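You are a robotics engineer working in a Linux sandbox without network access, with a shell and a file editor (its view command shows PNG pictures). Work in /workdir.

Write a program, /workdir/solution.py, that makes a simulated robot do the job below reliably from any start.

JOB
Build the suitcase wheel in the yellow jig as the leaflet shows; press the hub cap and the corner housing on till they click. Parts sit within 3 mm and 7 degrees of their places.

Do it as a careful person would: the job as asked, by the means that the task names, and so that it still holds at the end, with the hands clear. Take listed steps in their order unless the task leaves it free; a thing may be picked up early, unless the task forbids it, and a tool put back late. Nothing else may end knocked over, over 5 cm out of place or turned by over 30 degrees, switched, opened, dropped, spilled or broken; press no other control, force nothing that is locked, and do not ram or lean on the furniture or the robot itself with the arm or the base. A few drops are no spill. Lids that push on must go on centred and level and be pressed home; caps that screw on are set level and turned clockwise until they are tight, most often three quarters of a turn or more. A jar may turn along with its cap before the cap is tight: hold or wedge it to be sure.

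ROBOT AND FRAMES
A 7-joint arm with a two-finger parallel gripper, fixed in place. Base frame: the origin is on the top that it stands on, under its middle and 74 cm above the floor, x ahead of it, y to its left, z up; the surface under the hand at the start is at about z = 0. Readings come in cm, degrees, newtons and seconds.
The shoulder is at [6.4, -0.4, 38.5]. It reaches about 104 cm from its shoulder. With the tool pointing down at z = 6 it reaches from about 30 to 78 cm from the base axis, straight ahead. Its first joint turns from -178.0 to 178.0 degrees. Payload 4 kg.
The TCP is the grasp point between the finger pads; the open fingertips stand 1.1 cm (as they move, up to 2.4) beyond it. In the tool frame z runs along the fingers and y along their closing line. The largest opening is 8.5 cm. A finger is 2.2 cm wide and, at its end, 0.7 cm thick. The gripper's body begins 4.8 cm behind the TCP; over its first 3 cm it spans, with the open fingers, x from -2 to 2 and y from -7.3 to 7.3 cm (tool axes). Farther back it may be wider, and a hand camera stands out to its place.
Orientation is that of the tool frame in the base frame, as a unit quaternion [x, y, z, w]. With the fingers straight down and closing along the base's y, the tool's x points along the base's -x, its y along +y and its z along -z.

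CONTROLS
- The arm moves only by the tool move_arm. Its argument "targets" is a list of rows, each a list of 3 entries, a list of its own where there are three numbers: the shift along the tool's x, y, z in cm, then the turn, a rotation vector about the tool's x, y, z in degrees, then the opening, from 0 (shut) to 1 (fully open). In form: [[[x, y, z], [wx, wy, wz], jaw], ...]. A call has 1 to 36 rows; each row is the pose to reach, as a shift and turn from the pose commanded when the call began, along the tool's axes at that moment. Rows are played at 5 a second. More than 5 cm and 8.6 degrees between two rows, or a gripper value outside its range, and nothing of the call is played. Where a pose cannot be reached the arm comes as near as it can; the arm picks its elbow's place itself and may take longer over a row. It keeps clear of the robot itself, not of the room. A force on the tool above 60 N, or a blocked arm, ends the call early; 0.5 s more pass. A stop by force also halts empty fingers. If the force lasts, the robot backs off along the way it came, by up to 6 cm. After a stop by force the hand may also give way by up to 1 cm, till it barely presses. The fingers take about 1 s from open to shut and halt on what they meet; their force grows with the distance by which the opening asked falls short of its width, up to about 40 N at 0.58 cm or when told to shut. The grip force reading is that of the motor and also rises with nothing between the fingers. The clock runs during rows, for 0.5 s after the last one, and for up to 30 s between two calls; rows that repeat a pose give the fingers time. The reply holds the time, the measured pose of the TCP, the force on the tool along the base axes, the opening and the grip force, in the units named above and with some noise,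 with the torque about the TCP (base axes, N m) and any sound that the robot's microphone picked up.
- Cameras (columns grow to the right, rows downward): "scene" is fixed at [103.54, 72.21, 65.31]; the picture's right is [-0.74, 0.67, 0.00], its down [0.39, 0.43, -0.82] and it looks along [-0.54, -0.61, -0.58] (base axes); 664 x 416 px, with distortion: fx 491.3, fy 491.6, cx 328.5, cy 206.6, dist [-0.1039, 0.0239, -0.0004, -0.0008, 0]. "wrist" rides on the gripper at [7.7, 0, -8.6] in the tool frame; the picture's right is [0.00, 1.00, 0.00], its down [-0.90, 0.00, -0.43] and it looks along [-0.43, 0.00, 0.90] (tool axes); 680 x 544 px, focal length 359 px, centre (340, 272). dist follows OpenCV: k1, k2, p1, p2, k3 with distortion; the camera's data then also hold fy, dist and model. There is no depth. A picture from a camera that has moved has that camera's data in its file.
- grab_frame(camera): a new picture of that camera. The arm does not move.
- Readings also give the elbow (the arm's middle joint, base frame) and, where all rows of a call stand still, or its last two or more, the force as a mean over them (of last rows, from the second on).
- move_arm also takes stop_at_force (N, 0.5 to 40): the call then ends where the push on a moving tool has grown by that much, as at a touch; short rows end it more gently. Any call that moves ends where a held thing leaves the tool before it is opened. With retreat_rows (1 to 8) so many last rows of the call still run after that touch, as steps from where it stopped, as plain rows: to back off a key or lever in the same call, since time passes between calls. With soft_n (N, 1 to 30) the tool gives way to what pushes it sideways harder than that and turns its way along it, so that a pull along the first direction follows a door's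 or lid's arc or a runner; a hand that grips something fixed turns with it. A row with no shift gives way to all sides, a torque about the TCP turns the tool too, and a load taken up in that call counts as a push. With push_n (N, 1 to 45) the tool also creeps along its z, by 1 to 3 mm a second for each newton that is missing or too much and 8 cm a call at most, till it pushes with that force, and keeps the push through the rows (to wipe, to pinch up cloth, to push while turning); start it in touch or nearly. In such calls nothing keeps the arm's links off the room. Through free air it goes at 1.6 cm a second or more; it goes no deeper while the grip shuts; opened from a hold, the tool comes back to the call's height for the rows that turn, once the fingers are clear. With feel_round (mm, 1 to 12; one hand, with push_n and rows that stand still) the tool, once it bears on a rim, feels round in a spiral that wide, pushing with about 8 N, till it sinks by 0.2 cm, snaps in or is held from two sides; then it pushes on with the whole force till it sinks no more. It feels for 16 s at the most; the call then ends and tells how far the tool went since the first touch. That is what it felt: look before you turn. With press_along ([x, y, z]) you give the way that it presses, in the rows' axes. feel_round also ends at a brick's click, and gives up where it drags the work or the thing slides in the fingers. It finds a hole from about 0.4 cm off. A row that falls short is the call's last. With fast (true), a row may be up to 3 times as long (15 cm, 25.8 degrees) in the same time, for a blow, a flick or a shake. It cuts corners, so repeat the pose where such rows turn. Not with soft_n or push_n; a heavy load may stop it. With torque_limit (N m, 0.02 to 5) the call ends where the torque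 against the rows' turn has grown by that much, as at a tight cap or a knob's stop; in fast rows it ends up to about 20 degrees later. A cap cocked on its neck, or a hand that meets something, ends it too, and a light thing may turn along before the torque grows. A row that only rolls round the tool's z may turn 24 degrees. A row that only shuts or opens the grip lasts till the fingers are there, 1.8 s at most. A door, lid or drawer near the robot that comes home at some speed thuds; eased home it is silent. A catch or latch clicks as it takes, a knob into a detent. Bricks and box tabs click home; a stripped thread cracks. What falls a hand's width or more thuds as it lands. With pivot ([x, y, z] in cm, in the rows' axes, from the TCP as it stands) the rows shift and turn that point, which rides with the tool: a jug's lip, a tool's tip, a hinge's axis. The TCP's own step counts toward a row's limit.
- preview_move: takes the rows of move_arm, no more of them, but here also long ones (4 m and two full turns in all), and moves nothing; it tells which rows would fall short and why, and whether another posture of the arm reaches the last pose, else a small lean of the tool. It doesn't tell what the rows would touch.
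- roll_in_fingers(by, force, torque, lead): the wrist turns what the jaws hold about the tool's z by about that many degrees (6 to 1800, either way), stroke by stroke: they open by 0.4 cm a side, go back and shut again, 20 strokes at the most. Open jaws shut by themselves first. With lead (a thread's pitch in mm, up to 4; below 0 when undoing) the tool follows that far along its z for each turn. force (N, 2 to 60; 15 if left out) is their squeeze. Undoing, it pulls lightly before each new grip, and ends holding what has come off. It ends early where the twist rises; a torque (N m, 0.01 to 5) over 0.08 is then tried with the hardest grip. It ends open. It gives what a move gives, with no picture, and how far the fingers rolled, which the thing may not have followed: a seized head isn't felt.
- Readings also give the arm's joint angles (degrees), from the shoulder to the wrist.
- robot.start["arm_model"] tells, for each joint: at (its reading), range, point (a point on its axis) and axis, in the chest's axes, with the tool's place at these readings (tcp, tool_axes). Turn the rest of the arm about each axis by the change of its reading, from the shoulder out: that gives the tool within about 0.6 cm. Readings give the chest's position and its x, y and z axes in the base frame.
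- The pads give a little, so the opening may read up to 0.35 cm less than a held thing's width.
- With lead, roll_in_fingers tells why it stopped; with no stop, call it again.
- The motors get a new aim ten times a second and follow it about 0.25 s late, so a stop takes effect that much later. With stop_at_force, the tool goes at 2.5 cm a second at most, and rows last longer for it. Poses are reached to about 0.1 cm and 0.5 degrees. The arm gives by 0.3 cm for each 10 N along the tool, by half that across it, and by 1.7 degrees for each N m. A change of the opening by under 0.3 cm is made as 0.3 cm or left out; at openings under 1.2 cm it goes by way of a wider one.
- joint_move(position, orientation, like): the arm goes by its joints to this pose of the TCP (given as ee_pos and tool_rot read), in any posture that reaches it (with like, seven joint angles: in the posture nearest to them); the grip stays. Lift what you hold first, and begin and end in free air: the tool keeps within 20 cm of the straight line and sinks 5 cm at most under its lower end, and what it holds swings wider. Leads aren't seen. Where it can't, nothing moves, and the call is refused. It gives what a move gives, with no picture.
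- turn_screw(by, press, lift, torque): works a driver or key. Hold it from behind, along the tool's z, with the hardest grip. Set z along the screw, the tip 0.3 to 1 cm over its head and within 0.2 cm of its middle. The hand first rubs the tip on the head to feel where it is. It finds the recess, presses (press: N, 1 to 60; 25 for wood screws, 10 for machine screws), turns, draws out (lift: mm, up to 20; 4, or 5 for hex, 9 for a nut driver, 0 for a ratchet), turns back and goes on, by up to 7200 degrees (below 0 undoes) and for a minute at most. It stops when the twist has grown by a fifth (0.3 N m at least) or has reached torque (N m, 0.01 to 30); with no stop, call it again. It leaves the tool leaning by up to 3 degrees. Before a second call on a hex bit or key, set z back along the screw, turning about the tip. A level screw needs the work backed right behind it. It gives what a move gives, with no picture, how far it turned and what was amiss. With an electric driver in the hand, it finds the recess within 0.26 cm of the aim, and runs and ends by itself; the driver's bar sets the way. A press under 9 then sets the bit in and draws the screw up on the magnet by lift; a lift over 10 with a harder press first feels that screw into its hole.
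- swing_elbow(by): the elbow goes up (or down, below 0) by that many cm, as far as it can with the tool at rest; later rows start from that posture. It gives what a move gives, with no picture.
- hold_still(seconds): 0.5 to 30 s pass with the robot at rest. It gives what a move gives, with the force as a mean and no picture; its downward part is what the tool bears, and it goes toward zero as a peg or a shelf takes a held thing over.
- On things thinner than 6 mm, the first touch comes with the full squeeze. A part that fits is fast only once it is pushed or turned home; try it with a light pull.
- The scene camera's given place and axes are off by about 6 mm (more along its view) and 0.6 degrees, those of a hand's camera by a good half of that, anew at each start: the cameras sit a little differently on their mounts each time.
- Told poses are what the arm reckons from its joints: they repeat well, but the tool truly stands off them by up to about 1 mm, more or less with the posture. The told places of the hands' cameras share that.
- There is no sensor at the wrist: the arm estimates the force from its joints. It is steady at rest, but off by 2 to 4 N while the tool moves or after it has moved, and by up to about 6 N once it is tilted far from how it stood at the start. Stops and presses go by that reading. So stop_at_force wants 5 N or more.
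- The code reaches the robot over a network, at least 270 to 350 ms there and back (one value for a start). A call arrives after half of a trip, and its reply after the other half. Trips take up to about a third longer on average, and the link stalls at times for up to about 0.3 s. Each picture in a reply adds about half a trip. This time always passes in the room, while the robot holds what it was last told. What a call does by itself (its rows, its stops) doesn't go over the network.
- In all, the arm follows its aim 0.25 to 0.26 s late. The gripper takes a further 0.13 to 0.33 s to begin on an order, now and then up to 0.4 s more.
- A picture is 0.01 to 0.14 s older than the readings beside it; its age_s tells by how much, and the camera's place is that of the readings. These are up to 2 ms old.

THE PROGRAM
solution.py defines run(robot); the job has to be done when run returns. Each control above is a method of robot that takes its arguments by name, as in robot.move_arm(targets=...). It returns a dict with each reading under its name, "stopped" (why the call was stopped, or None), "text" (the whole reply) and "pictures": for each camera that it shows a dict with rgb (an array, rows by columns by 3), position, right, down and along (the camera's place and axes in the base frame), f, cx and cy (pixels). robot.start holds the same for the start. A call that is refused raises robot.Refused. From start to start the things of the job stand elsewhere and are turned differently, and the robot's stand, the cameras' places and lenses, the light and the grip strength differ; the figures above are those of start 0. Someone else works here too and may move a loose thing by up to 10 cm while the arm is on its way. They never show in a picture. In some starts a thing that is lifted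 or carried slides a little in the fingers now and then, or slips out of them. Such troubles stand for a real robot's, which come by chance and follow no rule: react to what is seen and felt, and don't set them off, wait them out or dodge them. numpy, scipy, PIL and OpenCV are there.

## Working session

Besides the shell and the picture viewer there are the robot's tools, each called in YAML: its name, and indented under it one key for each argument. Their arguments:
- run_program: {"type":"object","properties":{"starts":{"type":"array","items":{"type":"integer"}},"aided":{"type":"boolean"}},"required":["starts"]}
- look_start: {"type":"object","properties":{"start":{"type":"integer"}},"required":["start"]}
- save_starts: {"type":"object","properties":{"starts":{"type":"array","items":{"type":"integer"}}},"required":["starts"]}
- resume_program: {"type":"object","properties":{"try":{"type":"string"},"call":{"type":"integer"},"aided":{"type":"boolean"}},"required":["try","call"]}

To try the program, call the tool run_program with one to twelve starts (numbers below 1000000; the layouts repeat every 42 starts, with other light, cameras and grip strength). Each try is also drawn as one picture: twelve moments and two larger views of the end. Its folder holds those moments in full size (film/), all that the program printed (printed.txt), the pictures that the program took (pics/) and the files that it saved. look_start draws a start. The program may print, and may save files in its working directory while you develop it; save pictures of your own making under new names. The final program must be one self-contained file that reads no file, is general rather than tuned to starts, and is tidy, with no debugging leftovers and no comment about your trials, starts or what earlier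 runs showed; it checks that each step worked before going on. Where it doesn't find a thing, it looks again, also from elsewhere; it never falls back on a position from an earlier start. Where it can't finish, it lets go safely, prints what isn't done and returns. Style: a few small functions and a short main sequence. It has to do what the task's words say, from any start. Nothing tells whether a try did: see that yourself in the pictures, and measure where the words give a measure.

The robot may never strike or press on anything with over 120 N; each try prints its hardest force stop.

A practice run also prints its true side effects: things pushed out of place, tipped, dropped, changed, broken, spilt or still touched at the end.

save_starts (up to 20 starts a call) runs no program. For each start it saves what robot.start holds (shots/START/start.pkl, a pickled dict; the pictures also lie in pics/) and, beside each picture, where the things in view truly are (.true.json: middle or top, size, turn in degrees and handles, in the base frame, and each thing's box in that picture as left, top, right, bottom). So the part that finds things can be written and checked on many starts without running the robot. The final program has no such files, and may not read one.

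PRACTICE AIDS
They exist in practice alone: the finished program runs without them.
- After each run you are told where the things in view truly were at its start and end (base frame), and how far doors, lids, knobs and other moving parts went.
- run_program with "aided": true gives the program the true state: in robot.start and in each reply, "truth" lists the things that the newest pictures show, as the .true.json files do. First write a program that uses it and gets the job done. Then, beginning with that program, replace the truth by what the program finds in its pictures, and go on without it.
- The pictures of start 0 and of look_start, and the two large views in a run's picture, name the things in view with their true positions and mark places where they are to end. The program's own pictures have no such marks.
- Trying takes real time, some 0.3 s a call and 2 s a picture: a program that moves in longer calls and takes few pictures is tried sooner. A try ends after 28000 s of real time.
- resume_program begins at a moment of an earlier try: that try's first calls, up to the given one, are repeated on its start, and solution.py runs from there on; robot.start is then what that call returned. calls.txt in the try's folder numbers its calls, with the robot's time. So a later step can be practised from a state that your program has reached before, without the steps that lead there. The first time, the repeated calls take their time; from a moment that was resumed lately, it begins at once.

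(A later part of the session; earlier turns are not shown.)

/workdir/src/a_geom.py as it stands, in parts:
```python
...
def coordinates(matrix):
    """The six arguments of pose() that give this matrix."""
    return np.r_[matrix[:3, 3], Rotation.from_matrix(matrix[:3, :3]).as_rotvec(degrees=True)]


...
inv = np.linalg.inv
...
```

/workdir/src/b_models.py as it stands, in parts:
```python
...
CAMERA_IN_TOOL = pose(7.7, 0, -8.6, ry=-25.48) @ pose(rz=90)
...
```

```bash
cd /workdir; cat src/b_models.py; cat src/c_vision.py; cat lib0.py
```

```text
# ---------------------------------------------------------------- what the things look like

PLATE_TOP = 0.8
JIG = [box(-6, 13.5, -5.5, 5.5, 0.06, PLATE_TOP), box(-2.99, 2.68, -2.79, 2.79, PLATE_TOP, 1.42), ring(0.85, 1.42),
       box(-0.27, 7.27, -5.11, -3.69, 0.82, 0.82), box(3, 3.68, -0.77, 2.77, PLATE_TOP, 1.9),
       box(3, 3.68, -1.55, -0.77, PLATE_TOP, 3.75), box(3, 3.68, 2.77, 3.55, PLATE_TOP, 3.75),
       *[ring(0.37, 0.92, (x, y)) for x in (-5, 12.5) for y in (-4.5, 4.5)],
       *[Drum(0.39, 1.42, 5.62, (-2.44, y)) for y in (-1.7, 1.7)],
       *[ring(0.2, 6.22, (-2.44, y)) for y in (-1.7, 1.7)]]
TYRE = Drum(2.48, 0.27, 1.03)
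HOUSING_SIDE = [(1, -2.78), (2.61, -2.78), (4.6, -1.65), (4.78, -1.14), (4.78, 2.78), (1, 2.78)]
BOARD = [box(-8.3, 6.7, -3.5, 3.5, 0, 0.8), box(-0.7, 2.1, -1.3, 1.5, 0.8, 1.7), Drum(0.25, 1.7, 2.5)]
ROBOT_BASE = [box(-14, 13, -14, 22, 4, 9.8)]
LEAFLET = [box(-21, 21, 0, 0.5, height, height + 2) for height in range(0, 30, 2)]
LEAFLET_LEAN = 28
LEAFLET_PRINT = {
    (0.62, 0.42, 0.2): [(-18, 22.3), (-15.5, 21.3), (-12, 21.8), (-7.5, 4.3), (-1, 3.1), (2.5, 3.1), (3, 4.6),
                        (7.5, 2.5), (7.5, 5), (7.5, 7.3), (17.5, 2.5), (17.5, 5), (17.5, 7.3), (11, 7.6)],
    (0.2, 0.28, 0.45): [(-12, 4.3), (-1.3, 5.5), (0.3, 7), (14.3, 4.7), (14.3, 6.3)],
    (1.0, 1.0, 1.05): [(5.4, 2.5), (5.4, 5), (5.4, 7.3), (19.5, 2.5), (19.5, 7), (8, 0.6), (17, 0.6), (-9.3, 6.8),
                       (3, 7.3), (-15, 19), (-12, 25), (-7, 2.1), (-7.5, 7.3), (-18, 14), (-18, 25.5)],
}


@dataclass(eq=False)
class Part:
    """A part in its own frame, whose z is up when it is mounted; the jig's origin lies under its pocket."""
    name: str
    shapes: list
    seat: tuple                     # its origin in the jig when mounted
    bottom: float                   # its lowest z
    width: float                    # between the pads
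    band: tuple                     # the heights that the pads cover
    colour: str                     # the colour that gives it away
    size: tuple                     # how long that patch of colour may be
    grip: tuple = (0, 0, 0)         # x, y and turn of the place to take it
    round: bool = True


PIN = Part("axle pin", [Drum(0.8, 0, 0.21), Drum(0.295, 0.21, 5.12), ring(0.16, 5.42)],
           (0, 0, 1.2), 0, 0.6, (2.9, 5.4), "steel", (1, 12))
GREY_WHEEL = Part("lower wheel", [TYRE, ring(2.0, 1.3), ring(0.99, 1.3)],
                  (0, 0, 1.42), 0, 5, (0.25, 1.1), "black", (4.2, 6.8))
RED_WHEEL = Part("upper wheel", [TYRE, *[ring(radius, 1.3) for radius in (2.0, 1.83, 1.21, 0.32)]],
                 (0, 0, 4.5), 0, 5, (0.25, 1.1), "red", (3, 4.8))
BEARING = [Drum(0.93, 0, 0.6), *[ring(radius, 0.6) for radius in (0.785, 0.487, 0.305)]]
LOWER_BEARING = Part("lower bearing", BEARING, (0, 0, 2.2), 0, 1.9, (0.15, 0.6), "blue", (0.9, 2.5))
UPPER_BEARING = Part("upper bearing", BEARING, (0, 0, 4.4), 0, 1.9, (0.15, 0.6), "blue", (0.9, 2.5))
CAP = Part("hub cap", [Drum(1.085, 0, 0.87), ring(0.95, 1.1)], (0, 0, 5.8), 0, 2.2, (0.2, 0.9), "red", (1.6, 3.2))
FORK = Part("wheel fork",
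            [Drum(1.06, -0.79, 0.79), ring(0.3, 0.79), Prism([(0.3, -0.98), (3, -0.3), (3, 2.12), (0.3, 0.76)], -0.72, 0.72),
             Drum(1.66, 3.19, 3.81, (1, 0), 0), ring(1.51, 3, (1, 0), 0), Drum(0.39, 3.81, 5.75, (1, 0), 0),
             ring(0.19, 6.19, (1, 0), 0)],
            (0, 0, 3.6), -1.7, 2.15, (-0.5, 0.8), "black", (4.2, 7.5), grip=(0.7, 0.25, 20), round=False)
HOUSING = Part("corner housing",
               [Drum(1.6, 0, 0.6, axis=0), ring(0.44, 0, axis=0), box(0.6, 0.99, -2.78, 2.78, -2.78, 2.78),
                Drum(0.845, 0.99, 2.99, axis=0), ring(0.44, 2.99, axis=0), Prism(HOUSING_SIDE, -2.78, -2.42),
                Prism([(-y, x) for x, y in HOUSING_SIDE], 2.42, 2.78, 1)],
               (3.8, 1, 3.6), -2.8, 5.6, (-0.8, 2.8), "blue", (4.5, 13), grip=(1.4, 0, 0), round=False)
STEPS = [PIN, GREY_WHEEL, LOWER_BEARING, FORK, UPPER_BEARING, RED_WHEEL, CAP, HOUSING]

CAMERA_IN_TOOL = pose(7.7, 0, -8.6, ry=-25.48) @ pose(rz=90)
FULL_GAP = 8.5


def fingertip(gap):
    """How far the fingertips stand beyond the TCP at this opening."""
    return np.sqrt(5.749 ** 2 - (gap / 2 - 0.57) ** 2) - 3.27


def pads(gap):
    tip = fingertip(gap)
    return [box(-1.1, 1.1, y, y + 0.665, tip - 3.75, tip) for y in (gap / 2 + 0.01, -gap / 2 - 0.675)]


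def fingers(gap):
    """The pads, fingers and links with a little to spare, and the gripper's body."""
    tip, inner = fingertip(gap), gap / 2
    links = [(min(inner, 2.5), -8), (7.3, -8), (inner + 3.2, tip - 4.6), (inner + 2, tip - 3.75), (inner, tip - 3.75)]
    return [box(-1.15, 1.15, inner - 0.05, inner + 0.75, tip - 3.8, tip + 0.03),
            box(-1.15, 1.15, -inner - 0.75, -inner + 0.05, tip - 3.8, tip + 0.03),
            box(-0.85, 0.85, inner, inner + 1.6, tip - 3.8, tip - 0.5),
            box(-0.85, 0.85, -inner - 1.6, -inner, tip - 3.8, tip - 0.5),
            Prism(links, -2, 2, 0), Prism([(-y, z) for y, z in links[::-1]], -2, 2, 0),
            box(-3, 3, -4.3, 4.3, -9, -6.2)]


WRIST = [box(3, 10.3, -2.7, 2.7, -13, -7), Drum(4.8, -17, -7.5), Drum(9, -31, -17)]


# ---------------------------------------------------------------- pictures


class Picture:
    """One picture without distortion, its colours given as multiples of the table's."""

    def __init__(self, data, table=None, mount=np.eye(4)):
        self.focal = np.array([data["f"], data.get("fy", data["f"])])
        self.centre = np.array([data["cx"], data["cy"]]) - 0.5
        rgb = data["rgb"]
        if "dist" in data:
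            lens = np.vstack([np.c_[np.diag(self.focal), self.centre], [0, 0, 1]])
            rgb = cv2.undistort(rgb, lens, np.asarray(data["dist"], float))
        self.table = table_colour(rgb) if table is None else table
        self.tones = (rgb / self.table).astype(np.float32)
        self.told = np.eye(4)
        self.told[:3, :3] = Rotation.from_matrix(np.c_[data["right"], data["down"], data["along"]]).as_matrix()
        self.told[:3, 3] = data["position"]
        self.tool = self.told @ inv(CAMERA_IN_TOOL)
        self.camera = self.told @ mount
        self.screens = []

    def project(self, points):
        """Pixels of points given in the camera's frame."""
        return points[..., :2] / np.maximum(points[..., 2:], 0.1) * self.focal + self.centre

    def pixels(self, points):
        return self.project(apply(inv(self.camera), points))

    def shows(self, pixels, margin=3):
        return ((pixels > margin) & (pixels < np.array(self.tones.shape[1::-1]) - 1 - margin)).all(-1)

    def onto(self, pixels, height):
        """Where the rays through these pixels meet a level plane."""
        rays = np.c_[(pixels - self.centre) / self.focal, np.ones(len(pixels))] @ self.camera[:3, :3].T
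        eye = self.camera[:3, 3]
        return (eye + rays * ((height - eye[2]) / np.minimum(rays[:, 2:], -0.05)))[:, :2]

    def cover(self, things, margin):
        """A mask of the pixels that these (shapes, place) pairs take up."""
        mask = np.zeros(self.tones.shape[:2], np.uint8)
        for shapes, place in things:
            for shape in shapes:
                points = apply(inv(self.camera) @ place, shape.skeleton())
                if (points[:, 2] > 0.5).any():
                    pixels = np.clip(self.project(points[points[:, 2] > 0.5]), -9000, 9000)
                    cv2.fillConvexPoly(mask, cv2.convexHull(pixels.astype(np.int32)), 1)
        return cv2.dilate(mask, np.ones((2 * margin + 1,) * 2, np.uint8)) > 0

    @cached_property
    def slopes(self):
        """The products of the colour gradients, from which the contrast across any direction follows."""
        smooth = cv2.GaussianBlur(self.tones, (0, 0), 0.8)
        du, dv = (cv2.Sobel(smooth, -1, *order, scale=1 / 8) for order in ((1, 0), (0, 1)))
        return np.dstack([(du * du).sum(2), (du * dv).sum(2), (dv * dv).sum(2)])


def table_colour(rgb):
    """The table is the large, pale, warm surface."""
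    pixels = rgb[::4, ::4].reshape(-1, 3).astype(float)
    pale = pixels[(pixels.min(1) > 0.62 * pixels.max(1)) & (pixels.sum(1) > 0.75 * np.percentile(pixels.sum(1), 90))]
    return np.median(pale if len(pale) else pixels, 0) + 1e-3


def sample(image, pixels, how=cv2.INTER_LINEAR):
    pixels = pixels.astype(np.float32)
    return cv2.remap(image, pixels[..., 0], pixels[..., 1], how, borderMode=cv2.BORDER_REPLICATE)


def patches(picture, colour, within=True):
    """The pixels of each connected patch of a colour."""
    red, green, blue = cv2.GaussianBlur(picture.tones, (0, 0), 0.8).transpose(2, 0, 1)
    masks = {"yellow": (blue < 0.58 * red) & (green > 0.7 * red) & (red > 0.4),
             "brown": (blue < 0.75 * red) & (green > 0.68 * red) & (red > 0.3),
             "red": (green < 0.68 * red) & (blue > 0.8 * green) & (red > 0.35),
             "blue": blue - red > 0.1,
             "black": (np.maximum(red, blue) < 0.5) & (abs(red - blue) < 0.1),
             "steel": picture.slopes[..., 0] + picture.slopes[..., 2] > 0.03 ** 2}
    mask = cv2.morphologyEx((masks[colour] & within).astype(np.uint8), cv2.MORPH_CLOSE, np.ones((3, 3), np.uint8))
    outlines, _ = cv2.findContours(mask, cv2.RETR_LIST, cv2.CHAIN_APPROX_NONE)
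    return [outline[:, 0] for outline in outlines if cv2.contourArea(outline, oriented=True) < -12]


def footprint(picture, outline, height):
    """Centre, length, breadth and direction of a patch that lies at this height."""
    centre, (length, breadth), angle = cv2.minAreaRect(picture.onto(outline, height).astype(np.float32))
    return np.array(centre), max(length, breadth), min(length, breadth), angle + 90 * (length < breadth)


# ---------------------------------------------------------------- fitting shapes to the edges in pictures


def visible_edges(picture, shapes, view, spacing=3):
    """Edge points of shapes that stand at view in the camera's frame, with their pixels and normals in the picture."""
    eye = inv(view)[:3, 3]
    step = spacing * norm(eye) / picture.focal[0]
    points, tangents = map(np.vstack, zip(*(shape.edges(eye, step) for shape in shapes)))
    seen = apply(view, points)
    pixels = picture.project(seen)
    keep = picture.shows(pixels) & (seen[:, 2] > 1) & ~hidden(shapes, points, eye)
    for others, place in picture.screens:
        if others is not shapes or not np.allclose(inv(picture.camera) @ place, view, atol=1.2):
            back = inv(place) @ picture.camera
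            keep[keep] = ~hidden(others, apply(back, seen[keep]), back[:3, 3])
    along = picture.project(apply(view, points + 1e-3 * tangents))[keep] - pixels[keep]
    return points[keep], pixels[keep], along[:, ::-1] * (-1, 1) / (norm(along, axis=1)[:, None] + 1e-12)


def nearest_edges(picture, pixels, normals, reach):
    """How far along its normal each pixel has an edge, and how far that edge can be trusted."""
    if not len(pixels):
        return np.zeros(0), np.zeros(0)
    steps = np.arange(-reach - 3, reach + 3.01, 0.5)
    lines = pixels[:, None] + steps[:, None] * normals[:, None]
    sideways = normals[:, None, ::-1] * (-1, 1)
    profiles = sum(sample(picture.tones, lines + k * sideways, cv2.INTER_CUBIC) for k in (-1, 0, 1)) / 3
    contrast = 2 * norm(gaussian_filter1d(profiles, 1.4, axis=1, order=1), axis=2)
    before, here, after, steps = contrast[:, :-2], contrast[:, 1:-1], contrast[:, 2:], steps[1:-1]
    merit = (here > before) * (here >= after) * (abs(steps) <= reach) * np.sqrt(here) * np.exp(-(steps / reach) ** 2)
    best = np.arange(len(pixels)), merit.argmax(1)
    between = (after - before)[best] / np.maximum((2 * here - before - after)[best], 1e-9) / 4
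    offsets = steps[best[1]] + np.clip(between, -0.3, 0.3)
    trust = (merit[best] > 0) * np.clip((here[best] - 0.015) / 0.045, 0, 1) / (1 + (offsets / (0.3 * reach)) ** 2)
    return offsets, trust


def fit(sightings, spread, reaches=(4, 3, 2, 2)):
    """Solve for unknowns of the given spread; each sighting is (picture, shapes, unknowns -> pose in the camera).

    Returns the unknowns and the share of the edges that the pictures bear out."""
    spread = np.asarray(spread, float)
    scaled = np.zeros(len(spread))
    for reach in reaches:
        stiffness, pull, trusts = np.eye(len(spread)), -scaled, [np.zeros(5)]
        for picture, shapes, view in sightings:
            points, pixels, normals = visible_edges(picture, shapes, view(scaled * spread))
            offsets, trust = nearest_edges(picture, pixels, normals, reach)
            nudged = [picture.project(apply(view((scaled + 1e-3 * unit) * spread), points)) for unit in np.eye(len(spread))]
            rates = ((np.array(nudged) - pixels) * normals).sum(2) / 1e-3
            stiffness, pull = stiffness + (rates * trust) @ rates.T, pull + rates @ (trust * offsets)
            trusts.append(trust)
        scaled = scaled + np.linalg.solve(stiffness, pull)
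    return scaled * spread, np.concatenate(trusts).mean()


def refine(picture, shapes, guess, spread, pivot=np.eye(4), reaches=(3, 2, 2, 2)):
    """The pose near guess that fits best, and how well; spread counts in the frame pivot of the shapes."""
    start, back = guess @ pivot, inv(pivot)
    change, match = fit([(picture, shapes, lambda x: inv(picture.camera) @ start @ pose(*x) @ back)], spread, reaches)
    return start @ pose(*change) @ back, match


def search(picture, shapes, guesses, radius):
    """The best of these poses, each shifted across the line of sight by up to radius."""
    best = -1, guesses[0]
    for guess in guesses:
        view = inv(picture.camera) @ guess
        _, pixels, normals = visible_edges(picture, shapes, view, spacing=5)
        if len(pixels) < 8:
            continue
        per_pixel = view[2, 3] / picture.focal[0]
        span = np.arange(-radius / per_pixel, radius / per_pixel + 0.1, 1.5)
        shifts = np.dstack(np.meshgrid(span, span)).reshape(-1, 2)
        uu, uv, vv = sample(picture.slopes, pixels + shifts[:, None], cv2.INTER_NEAREST).transpose(2, 0, 1)
        nu, nv = normals.T
        across, along = uu * nu * nu + 2 * uv * nu * nv + vv * nv * nv, uu + vv
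        scores = (np.tanh(np.sqrt(abs(across)) / 0.08) * (across / (along + 1e-4)) ** 2).sum(1) / (len(pixels) + 8)
        if scores.max() > best[0]:
            best = scores.max(), picture.camera @ pose(*shifts[scores.argmax()] * per_pixel) @ view
    return best[1]


def at_height(picture, place, height):
    """The pose moved along the line of sight to this height."""
    moved = place.copy()
    moved[:3, 3] = *picture.onto(picture.pixels(place[None, :3, 3]), height)[0], height
    return moved
import numpy as np, cv2, json, pickle
from scipy.spatial.transform import Rotation as Rot, Slerp
CAM_P=np.array([7.7,0,-8.6]); CAM_R=np.array([[0,1,0],[-0.9027,0,-0.4301],[-0.4301,0,0.9027]]).T
def unit(v):
    v=np.asarray(v,float); return v/np.linalg.norm(v)
def down(yaw,tilt=0):
    """tool down; yaw = heading away from camera side"""
    return (Rot.from_euler('z',yaw,degrees=True)*Rot.from_euler('y',180-tilt,degrees=True)).as_matrix()
class Arm:
    def __init__(s,robot):
        s.r=robot; s.last=robot.start; s.jaw=1.0; s.sync(); s.n=0
    def sync(s):
        s.p=np.array(s.last['ee_pos'],float); s.R=Rot.from_quat(s.last['tool_rot']).as_matrix()
    def rows(s,p,R,step=4.0,turn=8.0):
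        d=s.R.T@(np.asarray(p,float)-s.p); w=Rot.from_matrix(s.R.T@R).as_rotvec(degrees=True)
        n=max(1,int(np.ceil(max(np.linalg.norm(d)/step,np.linalg.norm(w)/turn))))
        return d,w,n
    def go(s,p,R=None,jaw=None,step=4.0,hold=1,verbose=True,**kw):
        R=s.R if R is None else R; p=np.asarray(p,float)
        if jaw is not None: s.jaw=jaw
        while True:
            d,w,n=s.rows(p,R,step)
            m=min(n,36-hold)
            rows=[[list(d*k/n),list(w*k/n),s.jaw] for k in range(1,m+1)]
            rows+=[rows[-1]]*hold
            s.last=s.r.move_arm(targets=rows,**kw)
            s.p=s.p+s.R@(d*m/n); s.R=s.R@Rot.from_rotvec(w*m/n,degrees=True).as_matrix()
            if s.last['stopped'] or m==n: break
        e=np.array(s.last['ee_pos'])-s.p
        if verbose: print('go',np.round(p,2),'err',np.round(e,2),'rot',round(np.degrees(Rot.from_matrix(s.R.T@Rot.from_quat(s.last['tool_rot']).as_matrix()).magnitude()),2),'F',s.last['contact_force'],'gap',s.last['finger_gap'],s.last['gripper_force'],s.last['stopped'] or '')
        if s.last['stopped'] or np.linalg.norm(e)>0.6 and not kw: s.sync()
        return s.last
    def cam_at(s,target,along,right,dist):
        a=unit(along); r=unit(np.asarray(right)-a*(a@np.asarray(right,float))); d=np.cross(a,r)
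        R=np.array([r,d,a]).T@CAM_R.T
        return np.asarray(target)-a*dist-R@CAM_P,R
    def snap(s,name,cam='wrist'):
        g=s.r.grab_frame(camera=cam); pic=g['pictures'][cam]
        cv2.imwrite(f'x_{name}.png',pic['rgb'][...,::-1])
        pickle.dump(dict(pic=pic,truth=g.get('truth'),ee=g.get('ee_pos'),rot=g.get('tool_rot')),open(f'x_{name}.pkl','wb'))
        return g
```

View /workdir/start0/pics/000_scene.png

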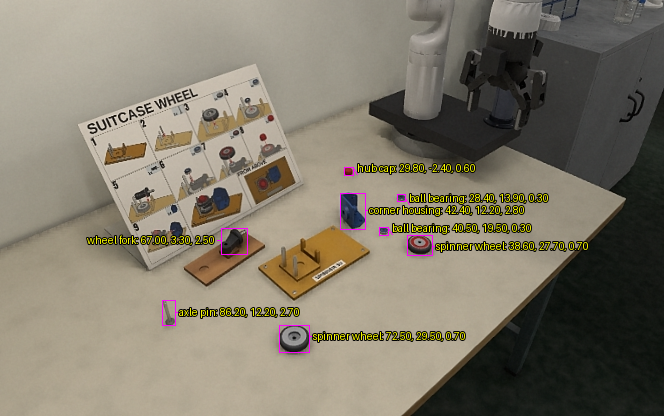

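```bash
cd /workdir; ls runs runs/005_start1 runs/004_start1 view | head -150; cat tools/tab.py; cat tools/mont.py; cat shots/0/pics/000_scene.true.json | head -c 2500
```

```text
runs:
002_start1
004_start1
005_start1
006_start1
006_start11
006_start14
006_start4
006_start9

runs/004_start1:
calls.txt
film
film.png
pics
printed.txt
solution.py
x_leaf0.pkl
x_leaf0.png
x_leaf1.pkl
x_leaf1.png
x_leaf2.pkl
x_leaf2.png
x_leaf3.pkl
x_leaf3.png
x_leaf4.pkl
x_leaf4.png
x_leaf5.pkl
x_leaf5.png
x_leaf6.pkl
x_leaf6.png
x_top.pkl
x_top.png

runs/005_start1:
calls.txt
film
film.png
pics
printed.txt
solution.py
x_cap.pkl
x_cap.png
x_cap1.pkl
x_cap1.png
x_fork0.pkl
x_fork0.png
x_fork1.pkl
x_fork1.png
x_fork2.pkl
x_fork2.png
x_fork3.pkl
x_fork3.png
x_fork4.pkl
x_fork4.png
x_hous0.pkl
x_hous0.png
x_hous1.pkl
x_hous1.png
x_hous2.pkl
x_hous2.png
x_hous3.pkl
x_hous3.png
x_hous4.pkl
x_hous4.png
x_hous5.pkl
x_hous5.png
x_jig0.pkl
x_jig0.png
x_jig1.pkl
x_jig1.png
x_jig2.pkl
x_jig2.png
x_jig3.pkl
x_jig3.png
x_jig4.pkl
x_jig4.png
x_jig5.pkl
x_jig5.png
x_jig6.pkl
x_jig6.png
x_pin0.pkl
x_pin0.png
x_pin1.pkl
x_pin1.png
x_wheelG.pkl
x_wheelG.png
x_wheelR.pkl
x_wheelR.png

view:
a.png
b.png
c.png
leaf.png
leaf0.png
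m1.pkl
m1.png
m2.pkl
m2.png
import json,pickle,numpy as np
for s in range(32):
    d=pickle.load(open(f'shots/{s}/start.pkl','rb'))
    th={}
    for c in ('scene','wrist'):
        for t in json.load(open(f'shots/{s}/pics/000_{c}.true.json'))['things']:
            th[(t['name'],tuple(t['centre']))]=t
    out=[]
    for (n,c),t in sorted(th.items()):
        out.append(f"{n.split()[-1][:4]}{'' if n!='spinner wheel' else ('R' if t['tilt']>90 else 'G')}({c[0]:.0f},{c[1]:.0f}"+(f",{t['yaw']:.0f}" if n.split()[-1] in('fork','housing','jig','board','leaflet') else '')+')')
    print(s,[round(x) for x in d['ee_pos']],d['tool_rot'] if d['tool_rot']!=[0,1,0,0] else '',' '.join(out))
names={}
for s in range(32):
    for c in ('scene','wrist'):
        for t in json.load(open(f'shots/{s}/pics/000_{c}.true.json'))['things']:
            names.setdefault(t['name'],set()).add((tuple(t['size']),t['tilt'],tuple(t['foot_top_z']),t['centre'][2],tuple(t.keys())))
for n,v in names.items(): print(n,{x[:4] for x in v})
import sys,cv2,numpy as np
def mont(files,out,cols=3,scale=1.0,labels=None):
    ims=[cv2.imread(f) if isinstance(f,str) else f for f in files]
    ims=[cv2.resize(i,None,fx=scale,fy=scale,interpolation=cv2.INTER_AREA if scale<1 else cv2.INTER_CUBIC) for i in ims]
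    h=max(i.shape[0] for i in ims); w=max(i.shape[1] for i in ims)
    rows=(len(ims)+cols-1)//cols
    M=np.zeros((rows*h,cols*w,3),np.uint8)
    for k,i in enumerate(ims):
        i=i.copy()
        t=labels[k] if labels else (files[k][-30:] if isinstance(files[k],str) else str(k))
        cv2.putText(i,t,(3,14),0,0.45,(0,255,255),1)
        M[k//cols*h:k//cols*h+i.shape[0],k%cols*w:k%cols*w+i.shape[1]]=i
    cv2.imwrite(out,M)
if __name__=='__main__':
    mont(sys.argv[4:],sys.argv[1],int(sys.argv[2]),float(sys.argv[3]))
{"time_s": 0.0, "things": [{"name": "axle pin", "centre": [86.2, 12.2, 2.7], "size": [1.6, 1.6, 5.4], "yaw": 20.0, "tilt": 0, "foot_top_z": [0.0, 5.5], "box": [162, 300, 175, 325]}, {"name": "spinner wheel", "centre": [72.5, 29.5, 0.7], "size": [5.0, 5.0, 1.3], "yaw": -55.0, "tilt": 0, "foot_top_z": [0.0, 1.3], "box": [279, 325, 309, 352]}, {"name": "ball bearing", "centre": [40.5, 19.5, 0.3], "size": [1.9, 1.9, 0.6], "yaw": 111.0, "tilt": 0, "foot_top_z": [0.0, 0.6], "box": [379, 227, 388, 235]}, {"name": "wheel fork", "centre": [67.0, 3.3, 2.5], "size": [3.4, 3.8, 7.3], "yaw": 24.0, "tilt": 90, "foot_top_z": [0.8, 4.2], "box": [221, 228, 247, 254]}, {"name": "ball bearing", "centre": [28.4, 13.9, 0.3], "size": [1.9, 1.9, 0.6], "yaw": -10.0, "tilt": 0, "foot_top_z": [0.0, 0.6], "box": [397, 194, 405, 201]}, {"name": "spinner wheel", "centre": [38.6, 27.7, 0.7], "size": [5.0, 5.0, 1.3], "yaw": 178.0, "tilt": 180, "foot_top_z": [0.0, 1.3], "box": [407, 235, 432, 255]}, {"name": "hub cap", "centre": [29.8, -2.4, 0.6], "size": [2.2, 2.2, 1.1], "yaw": 161.0, "tilt": 0, "foot_top_z": [0.0, 1.1], "box": [344, 167, 353, 175]}, {"name": "corner housing", "centre": [42.4, 12.2, 2.8], "size": [5.6, 5.6, 4.8], "yaw": -163.0, "tilt": 90, "foot_top_z": [0.0, 5.6],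 "box": [340, 193, 365, 229]}]}
```

View /workdir/view/leaf.png

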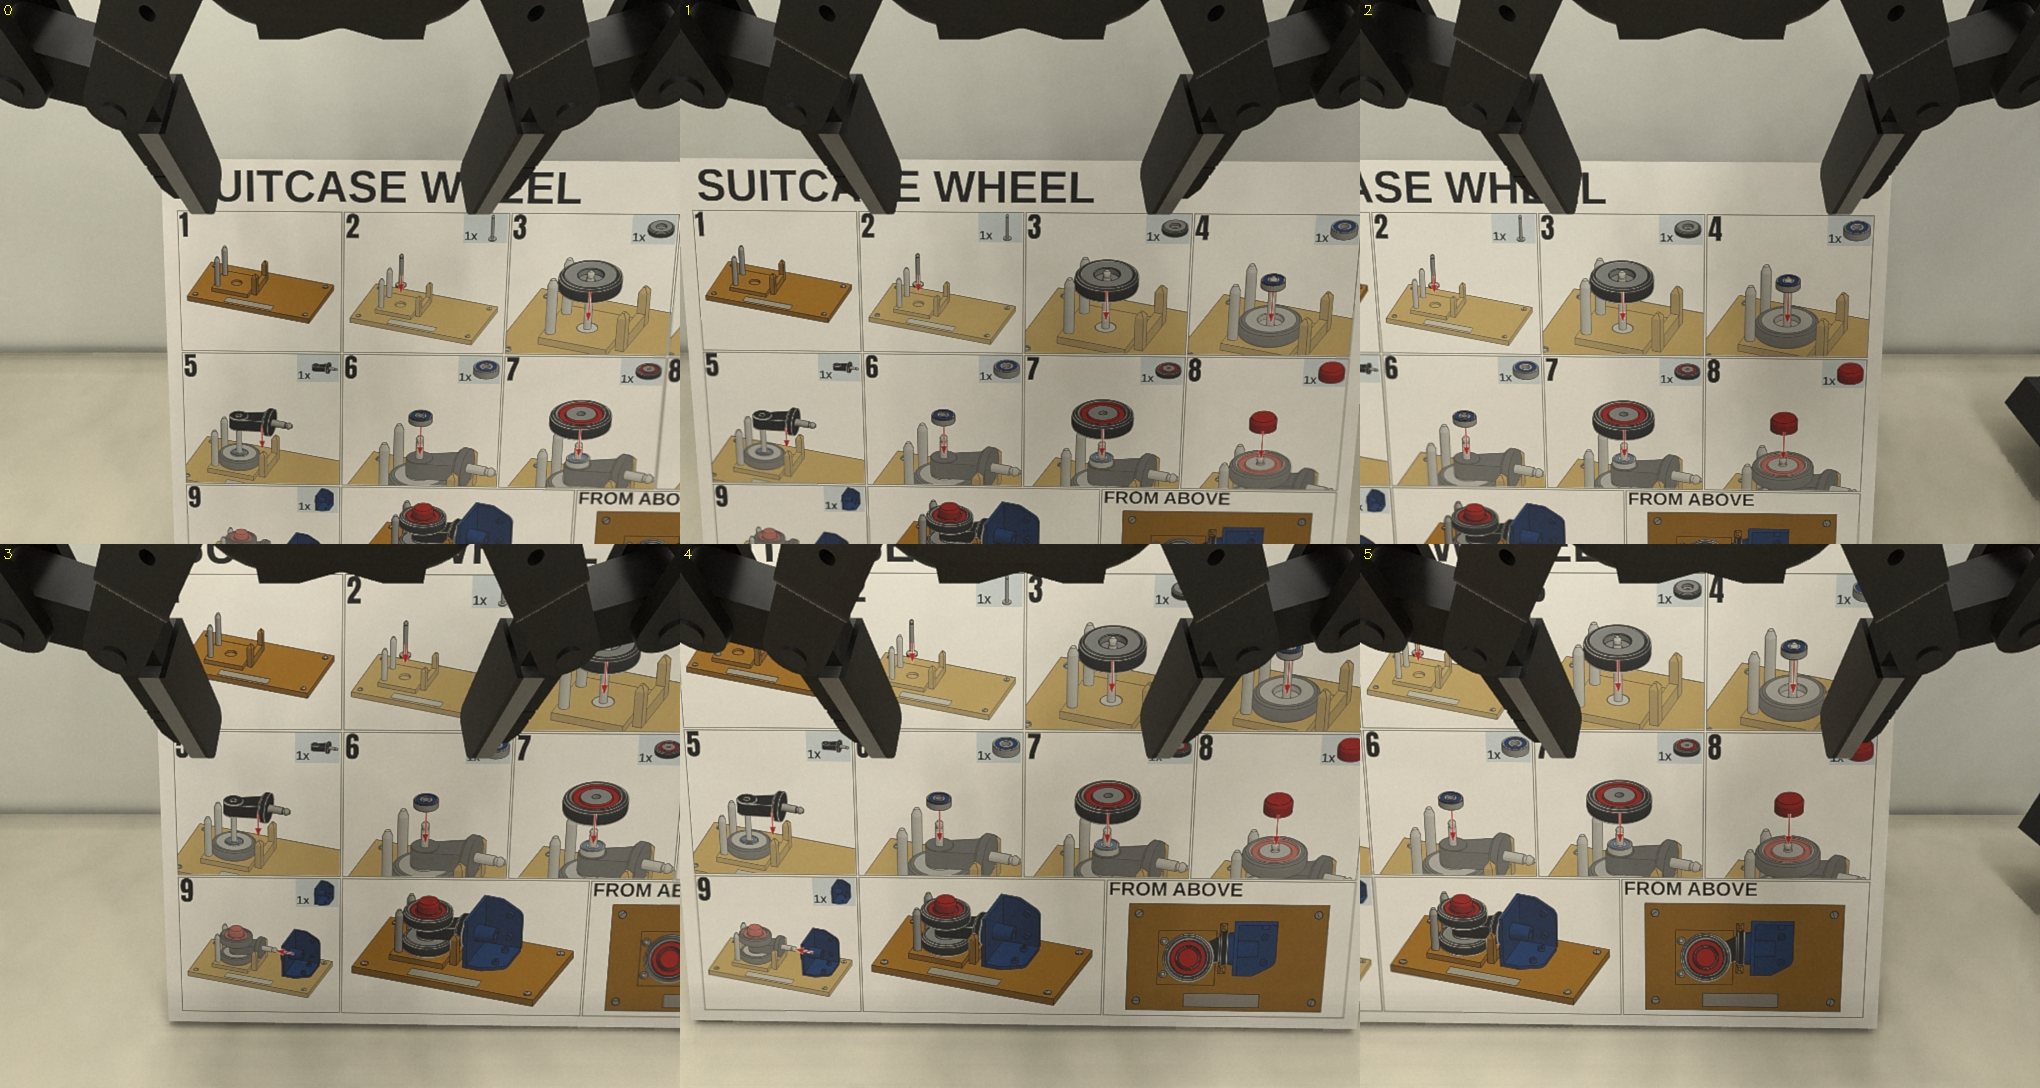

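```bash
cd /workdir; python tools/mont.py view/a.png 4 0.6 runs/005_start1/x_{jig0,jig3,fork0,fork2,pin0,wheelG,wheelR,cap,hous0,hous2,hous3,hous5}.png; python tools/tab.py | head -32
```

```text
0 [31, 34, 30]  pin(86,12) bear(28,14) bear(40,20) hous(42,12,-163) cap(30,-2) wheeR(39,28) wheeG(72,30) fork(67,3,24)
1 [45, 10, 37]  pin(63,30) bear(24,30) bear(46,34) hous(28,14,-156) boar(60,9,-178) cap(51,35) wheeR(35,32) wheeG(73,16) fork(57,8,19) leaf(48,-10,179)
2 [37, -37, 30]  pin(60,4) bear(44,-17) bear(76,8) hous(68,3,41) cap(58,-15) wheeG(42,-23) wheeR(70,-16) fork(24,2,-142)
3 [35, 37, 36]  pin(56,12) bear(22,28) bear(45,32) hous(32,12,-132) cap(28,30) wheeR(25,21) wheeG(77,27) fork(70,16,11)
4 [21, 42, 30]  pin(53,40) bear(34,28) bear(61,57) hous(54,10,-76) cap(65,22) wheeR(37,6) wheeG(40,39) fork(74,35,55)
5 [39, -24, 29] [-0.001, 1.0, 0.0, 0.0] pin(56,19) bear(60,30) bear(61,-0) hous(46,0,-113) cap(56,4) wheeR(34,18) wheeG(73,20) fork(71,-2,19) leaf(59,-21,-175)
6 [31, 33, 33]  pin(68,51) bear(37,32) bear(41,51) hous(26,24,-97) boar(54,46,-132) cap(23,58) wheeR(9,31) wheeG(59,61) fork(52,43,65) leaf(57,22,-128)
7 [57, -10, 30] [-0.001, 1.0, 0.0, 0.0] pin(64,11) bear(51,31) bear(55,30) hous(38,4,-163) cap(48,42) wheeR(42,15) wheeG(70,13) fork(81,14,50) leaf(62,-12,-178)
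8 [54, -1, 35]  pin(60,5) bear(30,16) bear(51,6) hous(36,7,-128) boar(80,11,-167) cap(55,30) wheeR(37,20) wheeG(67,6) fork(77,9,30) leaf(52,-12,172)
9 [44, 32, 36] [-0.001, 1.0, 0.001, 0.0] pin(57,-6) bear(40,-7) bear(48,-5) hous(22,2,-116) cap(41,-2) wheeR(29,22) wheeG(42,27) fork(70,2,35)
10 [49, 12, 32] [0.001, 1.0, 0.0, 0.0] pin(74,-4) bear(44,16) bear(68,17) hous(41,-0,-115) cap(52,2) wheeR(33,23) wheeG(63,-1) fork(81,7,15) leaf(58,-20,170)
11 [36, 36, 35]  pin(24,36) bear(51,28) bear(67,34) hous(60,33,46) boar(15,26,-29) cap(53,39) wheeG(36,9) wheeR(61,14) fork(18,26,168) leaf(41,52,0)
12 [48, -6, 36] [-0.001, 1.0, -0.001, 0.001] pin(69,32) bear(52,33) bear(64,8) hous(43,9,-125) cap(43,29) wheeR(31,27) wheeG(92,22) fork(74,11,6) leaf(70,-7,176)
13 [18, 38, 35]  pin(69,30) bear(56,33) bear(57,5) hous(30,12,-125) cap(43,24) wheeR(44,30) wheeG(89,24) fork(70,7,15)
14 [25, 39, 36]  pin(74,21) bear(46,28) bear(81,17) hous(36,8,177) cap(64,7) wheeR(31,17) wheeG(49,6) fork(73,5,2)
15 [40, -22, 34] [0.0, 1.0, 0.001, 0.001] pin(53,-3) bear(44,-2) bear(48,2) hous(28,4,-172) cap(27,31) wheeR(36,25) wheeG(79,20) fork(62,0,43) leaf(56,-17,-177)
16 [36, 29, 29] [0.002, 1.0, 0.0, -0.001] pin(69,33) bear(33,15) bear(76,25) hous(41,6,-160) cap(38,22) wheeR(36,28) wheeG(55,4) fork(72,6,14)
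17 [53, -8, 35] [-0.001, 1.0, -0.001, 0.0] pin(80,29) bear(30,9) bear(55,34) hous(36,9,-143) cap(39,20) wheeR(35,29) wheeG(55,8) fork(71,11,13) leaf(43,-10,-172)
18 [20, 37, 35]  pin(87,10) bear(34,31) bear(66,28) hous(20,13,-138) cap(32,9) wheeR(28,23) wheeG(57,12) fork(67,12,15)
19 [40, 35, 32] [0.0, 1.0, -0.001, -0.001] pin(36,22) bear(52,28) bear(81,24) hous(64,28,55) boar(21,20,-6) cap(64,5) wheeG(26,2) wheeR(72,19) fork(25,20,-169) leaf(56,44,-2)
20 [51, 16, 31]  pin(68,4) bear(28,16) bear(57,7) hous(41,13,-133) boar(80,18,175) cap(42,19) wheeR(36,22) wheeG(51,9) fork(77,17,12) leaf(61,-10,178)
21 [30, 38, 31]  pin(55,11) bear(52,27) bear(73,26) hous(41,-4,-85) cap(38,-12) wheeR(21,5) wheeG(58,41) fork(63,16,86)
22 [15, -43, 36] [0.0, 1.0, -0.001, 0.0] pin(20,-65) bear(8,-62) bear(32,-45) hous(11,-37,153) cap(19,-22) wheeR(26,-34) wheeG(39,-66) fork(12,-73,-76) leaf(-9,-46,94)
23 [-8, 47, 34]  pin(41,60) bear(11,61) bear(38,55) hous(25,34,-86) cap(16,59) wheeR(18,30) wheeG(21,72) fork(37,69,66)
24 [25, 35, 37]  pin(63,14) bear(31,7) bear(72,21) hous(25,6,-116) cap(41,2) wheeR(28,21) wheeG(45,29) fork(64,2,20)
25 [15, 45, 36]  pin(40,30) bear(51,11) bear(66,29) hous(47,45,82) cap(61,44) wheeG(31,29) wheeR(54,38) fork(30,11,-97) leaf(20,43,49)
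26 [50, 12, 35] [0.0, 1.0, 0.001, 0.0] pin(79,26) bear(25,16) bear(30,12) hous(37,18,-120) boar(72,5,-160) cap(48,3) wheeR(30,28) wheeG(57,30) fork(69,4,37) leaf(46,-14,-178)
27 [54, 9, 27]  pin(77,17) bear(44,16) bear(61,10) hous(34,14,-118) boar(78,10,-172) cap(41,8) wheeR(45,32) wheeG(84,30) fork(75,8,25) leaf(64,-8,175)
28 [47, 15, 37] [-0.001, 1.0, 0.0, 0.0] pin(59,26) bear(65,29) bear(73,31) hous(30,7,-163) cap(39,1) wheeR(32,24) wheeG(51,7) fork(75,2,12) leaf(47,-16,-175)
29 [30, 40, 34] [0.0, 1.0, 0.001, 0.0] pin(71,16) bear(45,14) bear(54,31) hous(30,11,-146) cap(47,31) wheeR(33,34) wheeG(78,22) fork(78,10,13)
30 [29, 31, 29] [0.0, 1.0, 0.001, 0.001] pin(74,25) bear(56,13) bear(61,37) hous(39,11,-173) cap(29,24) wheeR(43,32) wheeG(80,36) fork(74,14,19)
31 [44, 30, 37] [0.001, 1.0, -0.001, 0.001] pin(83,24) bear(50,31) bear(62,5) hous(28,9,-122) cap(35,23) wheeR(26,18) wheeG(53,9) fork(72,11,20)
```

View /workdir/view/a.png

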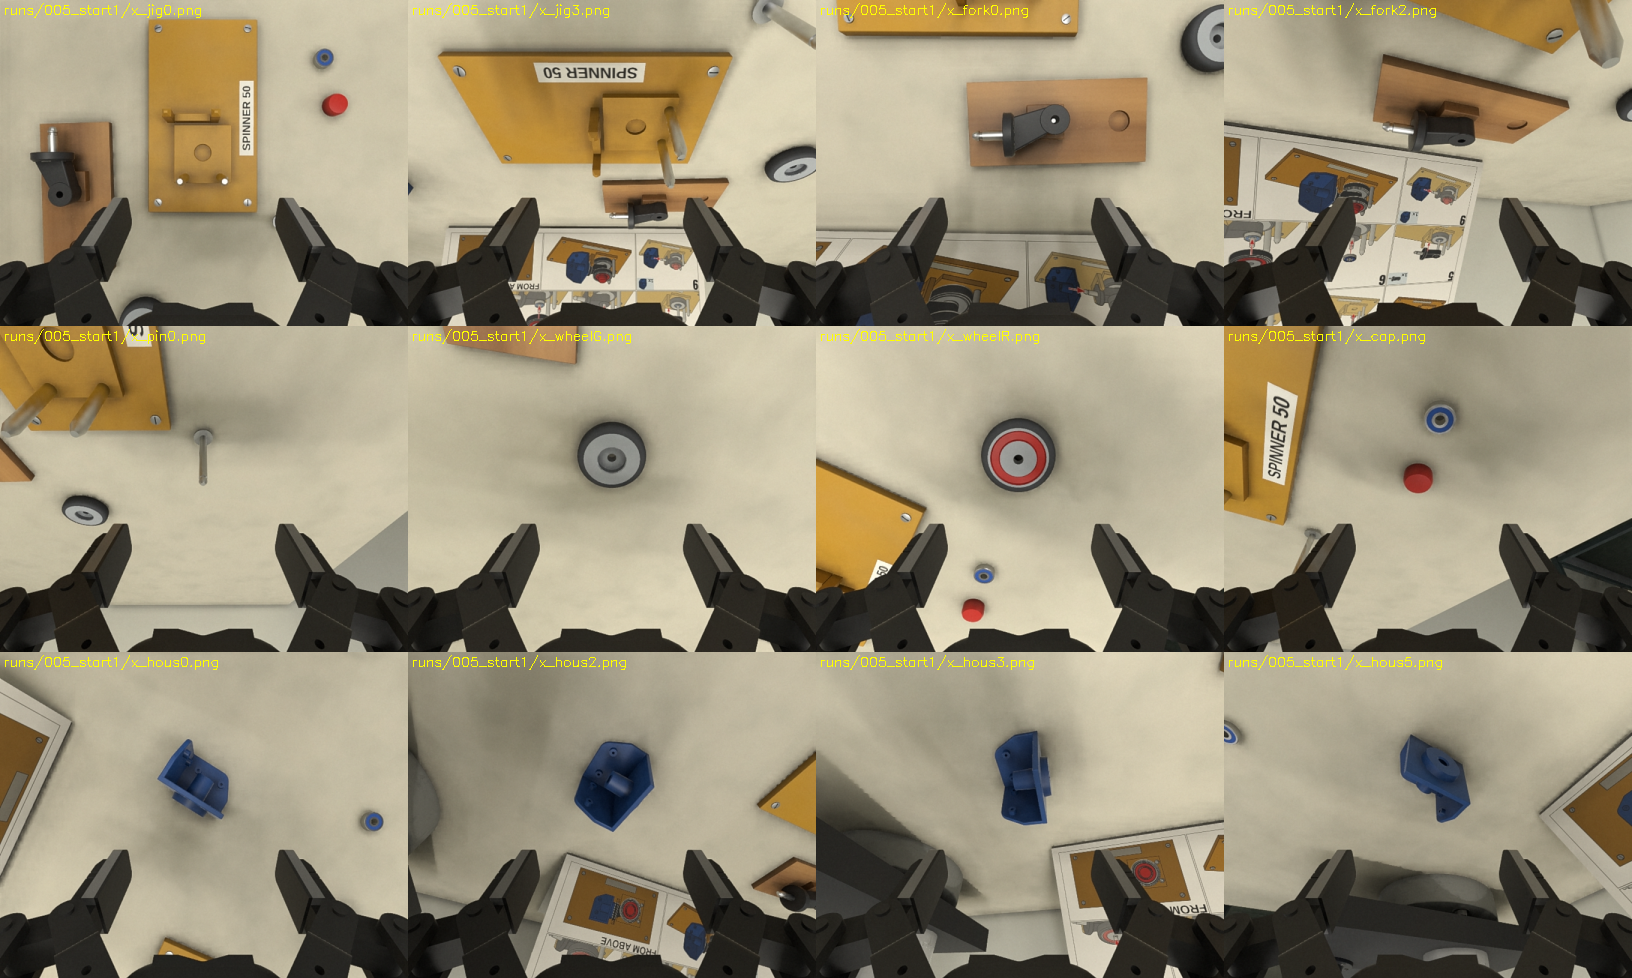

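```bash
cd /workdir; cat > /tmp/t.py <<'E'
import pickle,numpy as np,glob
exec(open('src/a_geom.py').read()); exec(open('src/b_models.py').read())
np.set_printoptions(precision=3,suppress=True)
d=pickle.load(open('shots/0/start.pkl','rb'))
print(d.keys()); print(d['arm_model']); print({k:v for k,v in d['pictures']['wrist'].items() if k!='rgb'})
L=[]
for s in range(32):
    d=pickle.load(open(f'shots/{s}/start.pkl','rb'))
    T=np.eye(4); T[:3,:3]=Rotation.from_quat(d['tool_rot']).as_matrix(); T[:3,3]=d['ee_pos']
    p=d['pictures']['wrist']; C=np.eye(4); C[:3,:3]=Rotation.from_matrix(np.c_[p['right'],p['down'],p['along']]).as_matrix(); C[:3,3]=p['position']
    L.append(coordinates(inv(T)@C@inv(CAMERA_IN_TOOL)))
    if s<8: print(s,d['chest position'],d['joint angles'],d['elbow'], d['arm_model']['joints'][1]['point'] if 'joints' in d['arm_model'] else '')
L=np.array(L); print(L.mean(0),L.std(0)); print(CAMERA_IN_TOOL)
E
python /tmp/t.py; cat runs/006_start1/calls.txt | head -12 | cut -c1-300; ls runs/006_start1/pics | head
```

```text
dict_keys(['stopped', 'text', 'clock', 'ee_pos', 'tool_rot', 'contact_force', 'torque', 'finger_gap', 'gripper_force', 'joint angles', 'elbow', 'chest position', 'chest axes', 'pictures', 'arm_model'])
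{'at': [47.48, 22.67, -8.56, 99.36, 3.88, 58.24, 122.57], 'range': [[-175.0, 175.0], [-126.0, 126.0], [-175.0, 175.0], [2.0, 145.0], [-175.0, 175.0], [-117.0, 117.0], [-175.0, 175.0]], 'point': [[6.0, 0.0, -12.83], [6.4, -0.36, 0.0], [12.35, 5.18, 19.42], [17.3, 11.52, 38.87], [26.32, 26.82, 27.94], [31.16, 34.42, 22.36], [31.15, 34.43, 5.62]], 'axis': [[0.0, 0.0, 1.0], [-0.7371, 0.6758, 0.0], [-0.2605, -0.2841, -0.9227], [-0.8217, 0.5671, 0.0574], [-0.4579, -0.7167, 0.5261], [-0.8428, 0.5383, -0.0002], [-0.0004, -0.0002, 1.0]], 'slides': [False, False, False, False, False, False, False], 'tcp': [31.15, 34.44, -8.59], 'tool_axes': [[-1.0, 0.0, -0.0004], [0.0, 1.0, 0.0002], [0.0004, 0.0002, -1.0]]}
{'position': array([23.41, 34.43, 38.5 ]), 'right': array([0.002, 1.   , 0.   ]), 'down': array([ 0.903, -0.002,  0.43 ]), 'along': array([ 0.43 , -0.001, -0.903]), 'f': 358.7, 'cx': 340.0, 'cy': 272.0, 'age_s': 0.122}
0 [0.01, -0.01, 38.49] [47.5, 22.7, -8.6, 99.4, 3.9, 58.2, 122.6] [17.29, 11.49, 77.29] 
1 [0.0, 0.01, 38.48] [-19.3, 20.7, -46.3, 94.7, 15.7, 71.3, 149.8] [19.39, -5.48, 78.0] 
2 [-0.01, -0.0, 38.48] [-46.3, 29.0, 4.9, 88.8, -2.7, 62.3, -128.2] [19.69, -15.21, 75.2] 
3 [0.01, 0.0, 38.48] [47.3, 25.0, -6.7, 82.6, 3.0, 72.5, 125.8] [18.4, 12.7, 76.6] 
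4 [-0.0, -0.0, 38.48] [64.3, 24.3, -8.7, 96.6, 4.1, 59.3, 105.7] [14.01, 15.29, 76.93] 
5 [0.01, 0.01, 38.48] [-21.4, 20.4, 19.3, 104.8, -8.0, 56.1, -135.8] [19.61, -6.01, 77.9] 
6 [-0.0, -0.0, 38.48] [46.8, 18.6, -6.6, 98.1, 2.4, 63.5, 125.9] [15.5, 9.41, 78.38] 
7 [-0.0, -0.0, 38.49] [16.4, 40.1, 50.3, 81.6, -31.2, 72.9, -143.6] [32.6, 6.99, 70.41] 
[-0.027  0.004  0.022 -0.009  0.007  0.003] [0.067 0.056 0.072 0.048 0.052 0.053]
[[ 0.    -0.903 -0.43   7.7  ]
 [ 1.     0.     0.     0.   ]
 [ 0.    -0.43   0.903 -8.6  ]
 [ 0.     0.     0.     1.   ]]
1 1.1 s move_arm
2 3.0 s move_arm
3 5.1 s move_arm
4 5.7 s grab_frame
5 8.5 s move_arm
6 8.9 s grab_frame
7 11.6 s move_arm
8 12.1 s grab_frame
9 14.8 s move_arm
10 15.2 s grab_frame
11 17.9 s move_arm
12 18.2 s grab_frame
000_scene.json
000_scene.png
000_wrist.json
000_wrist.png
005_wrist.json
005_wrist.png
007_wrist.json
007_wrist.png
010_wrist.json
010_wrist.png
```

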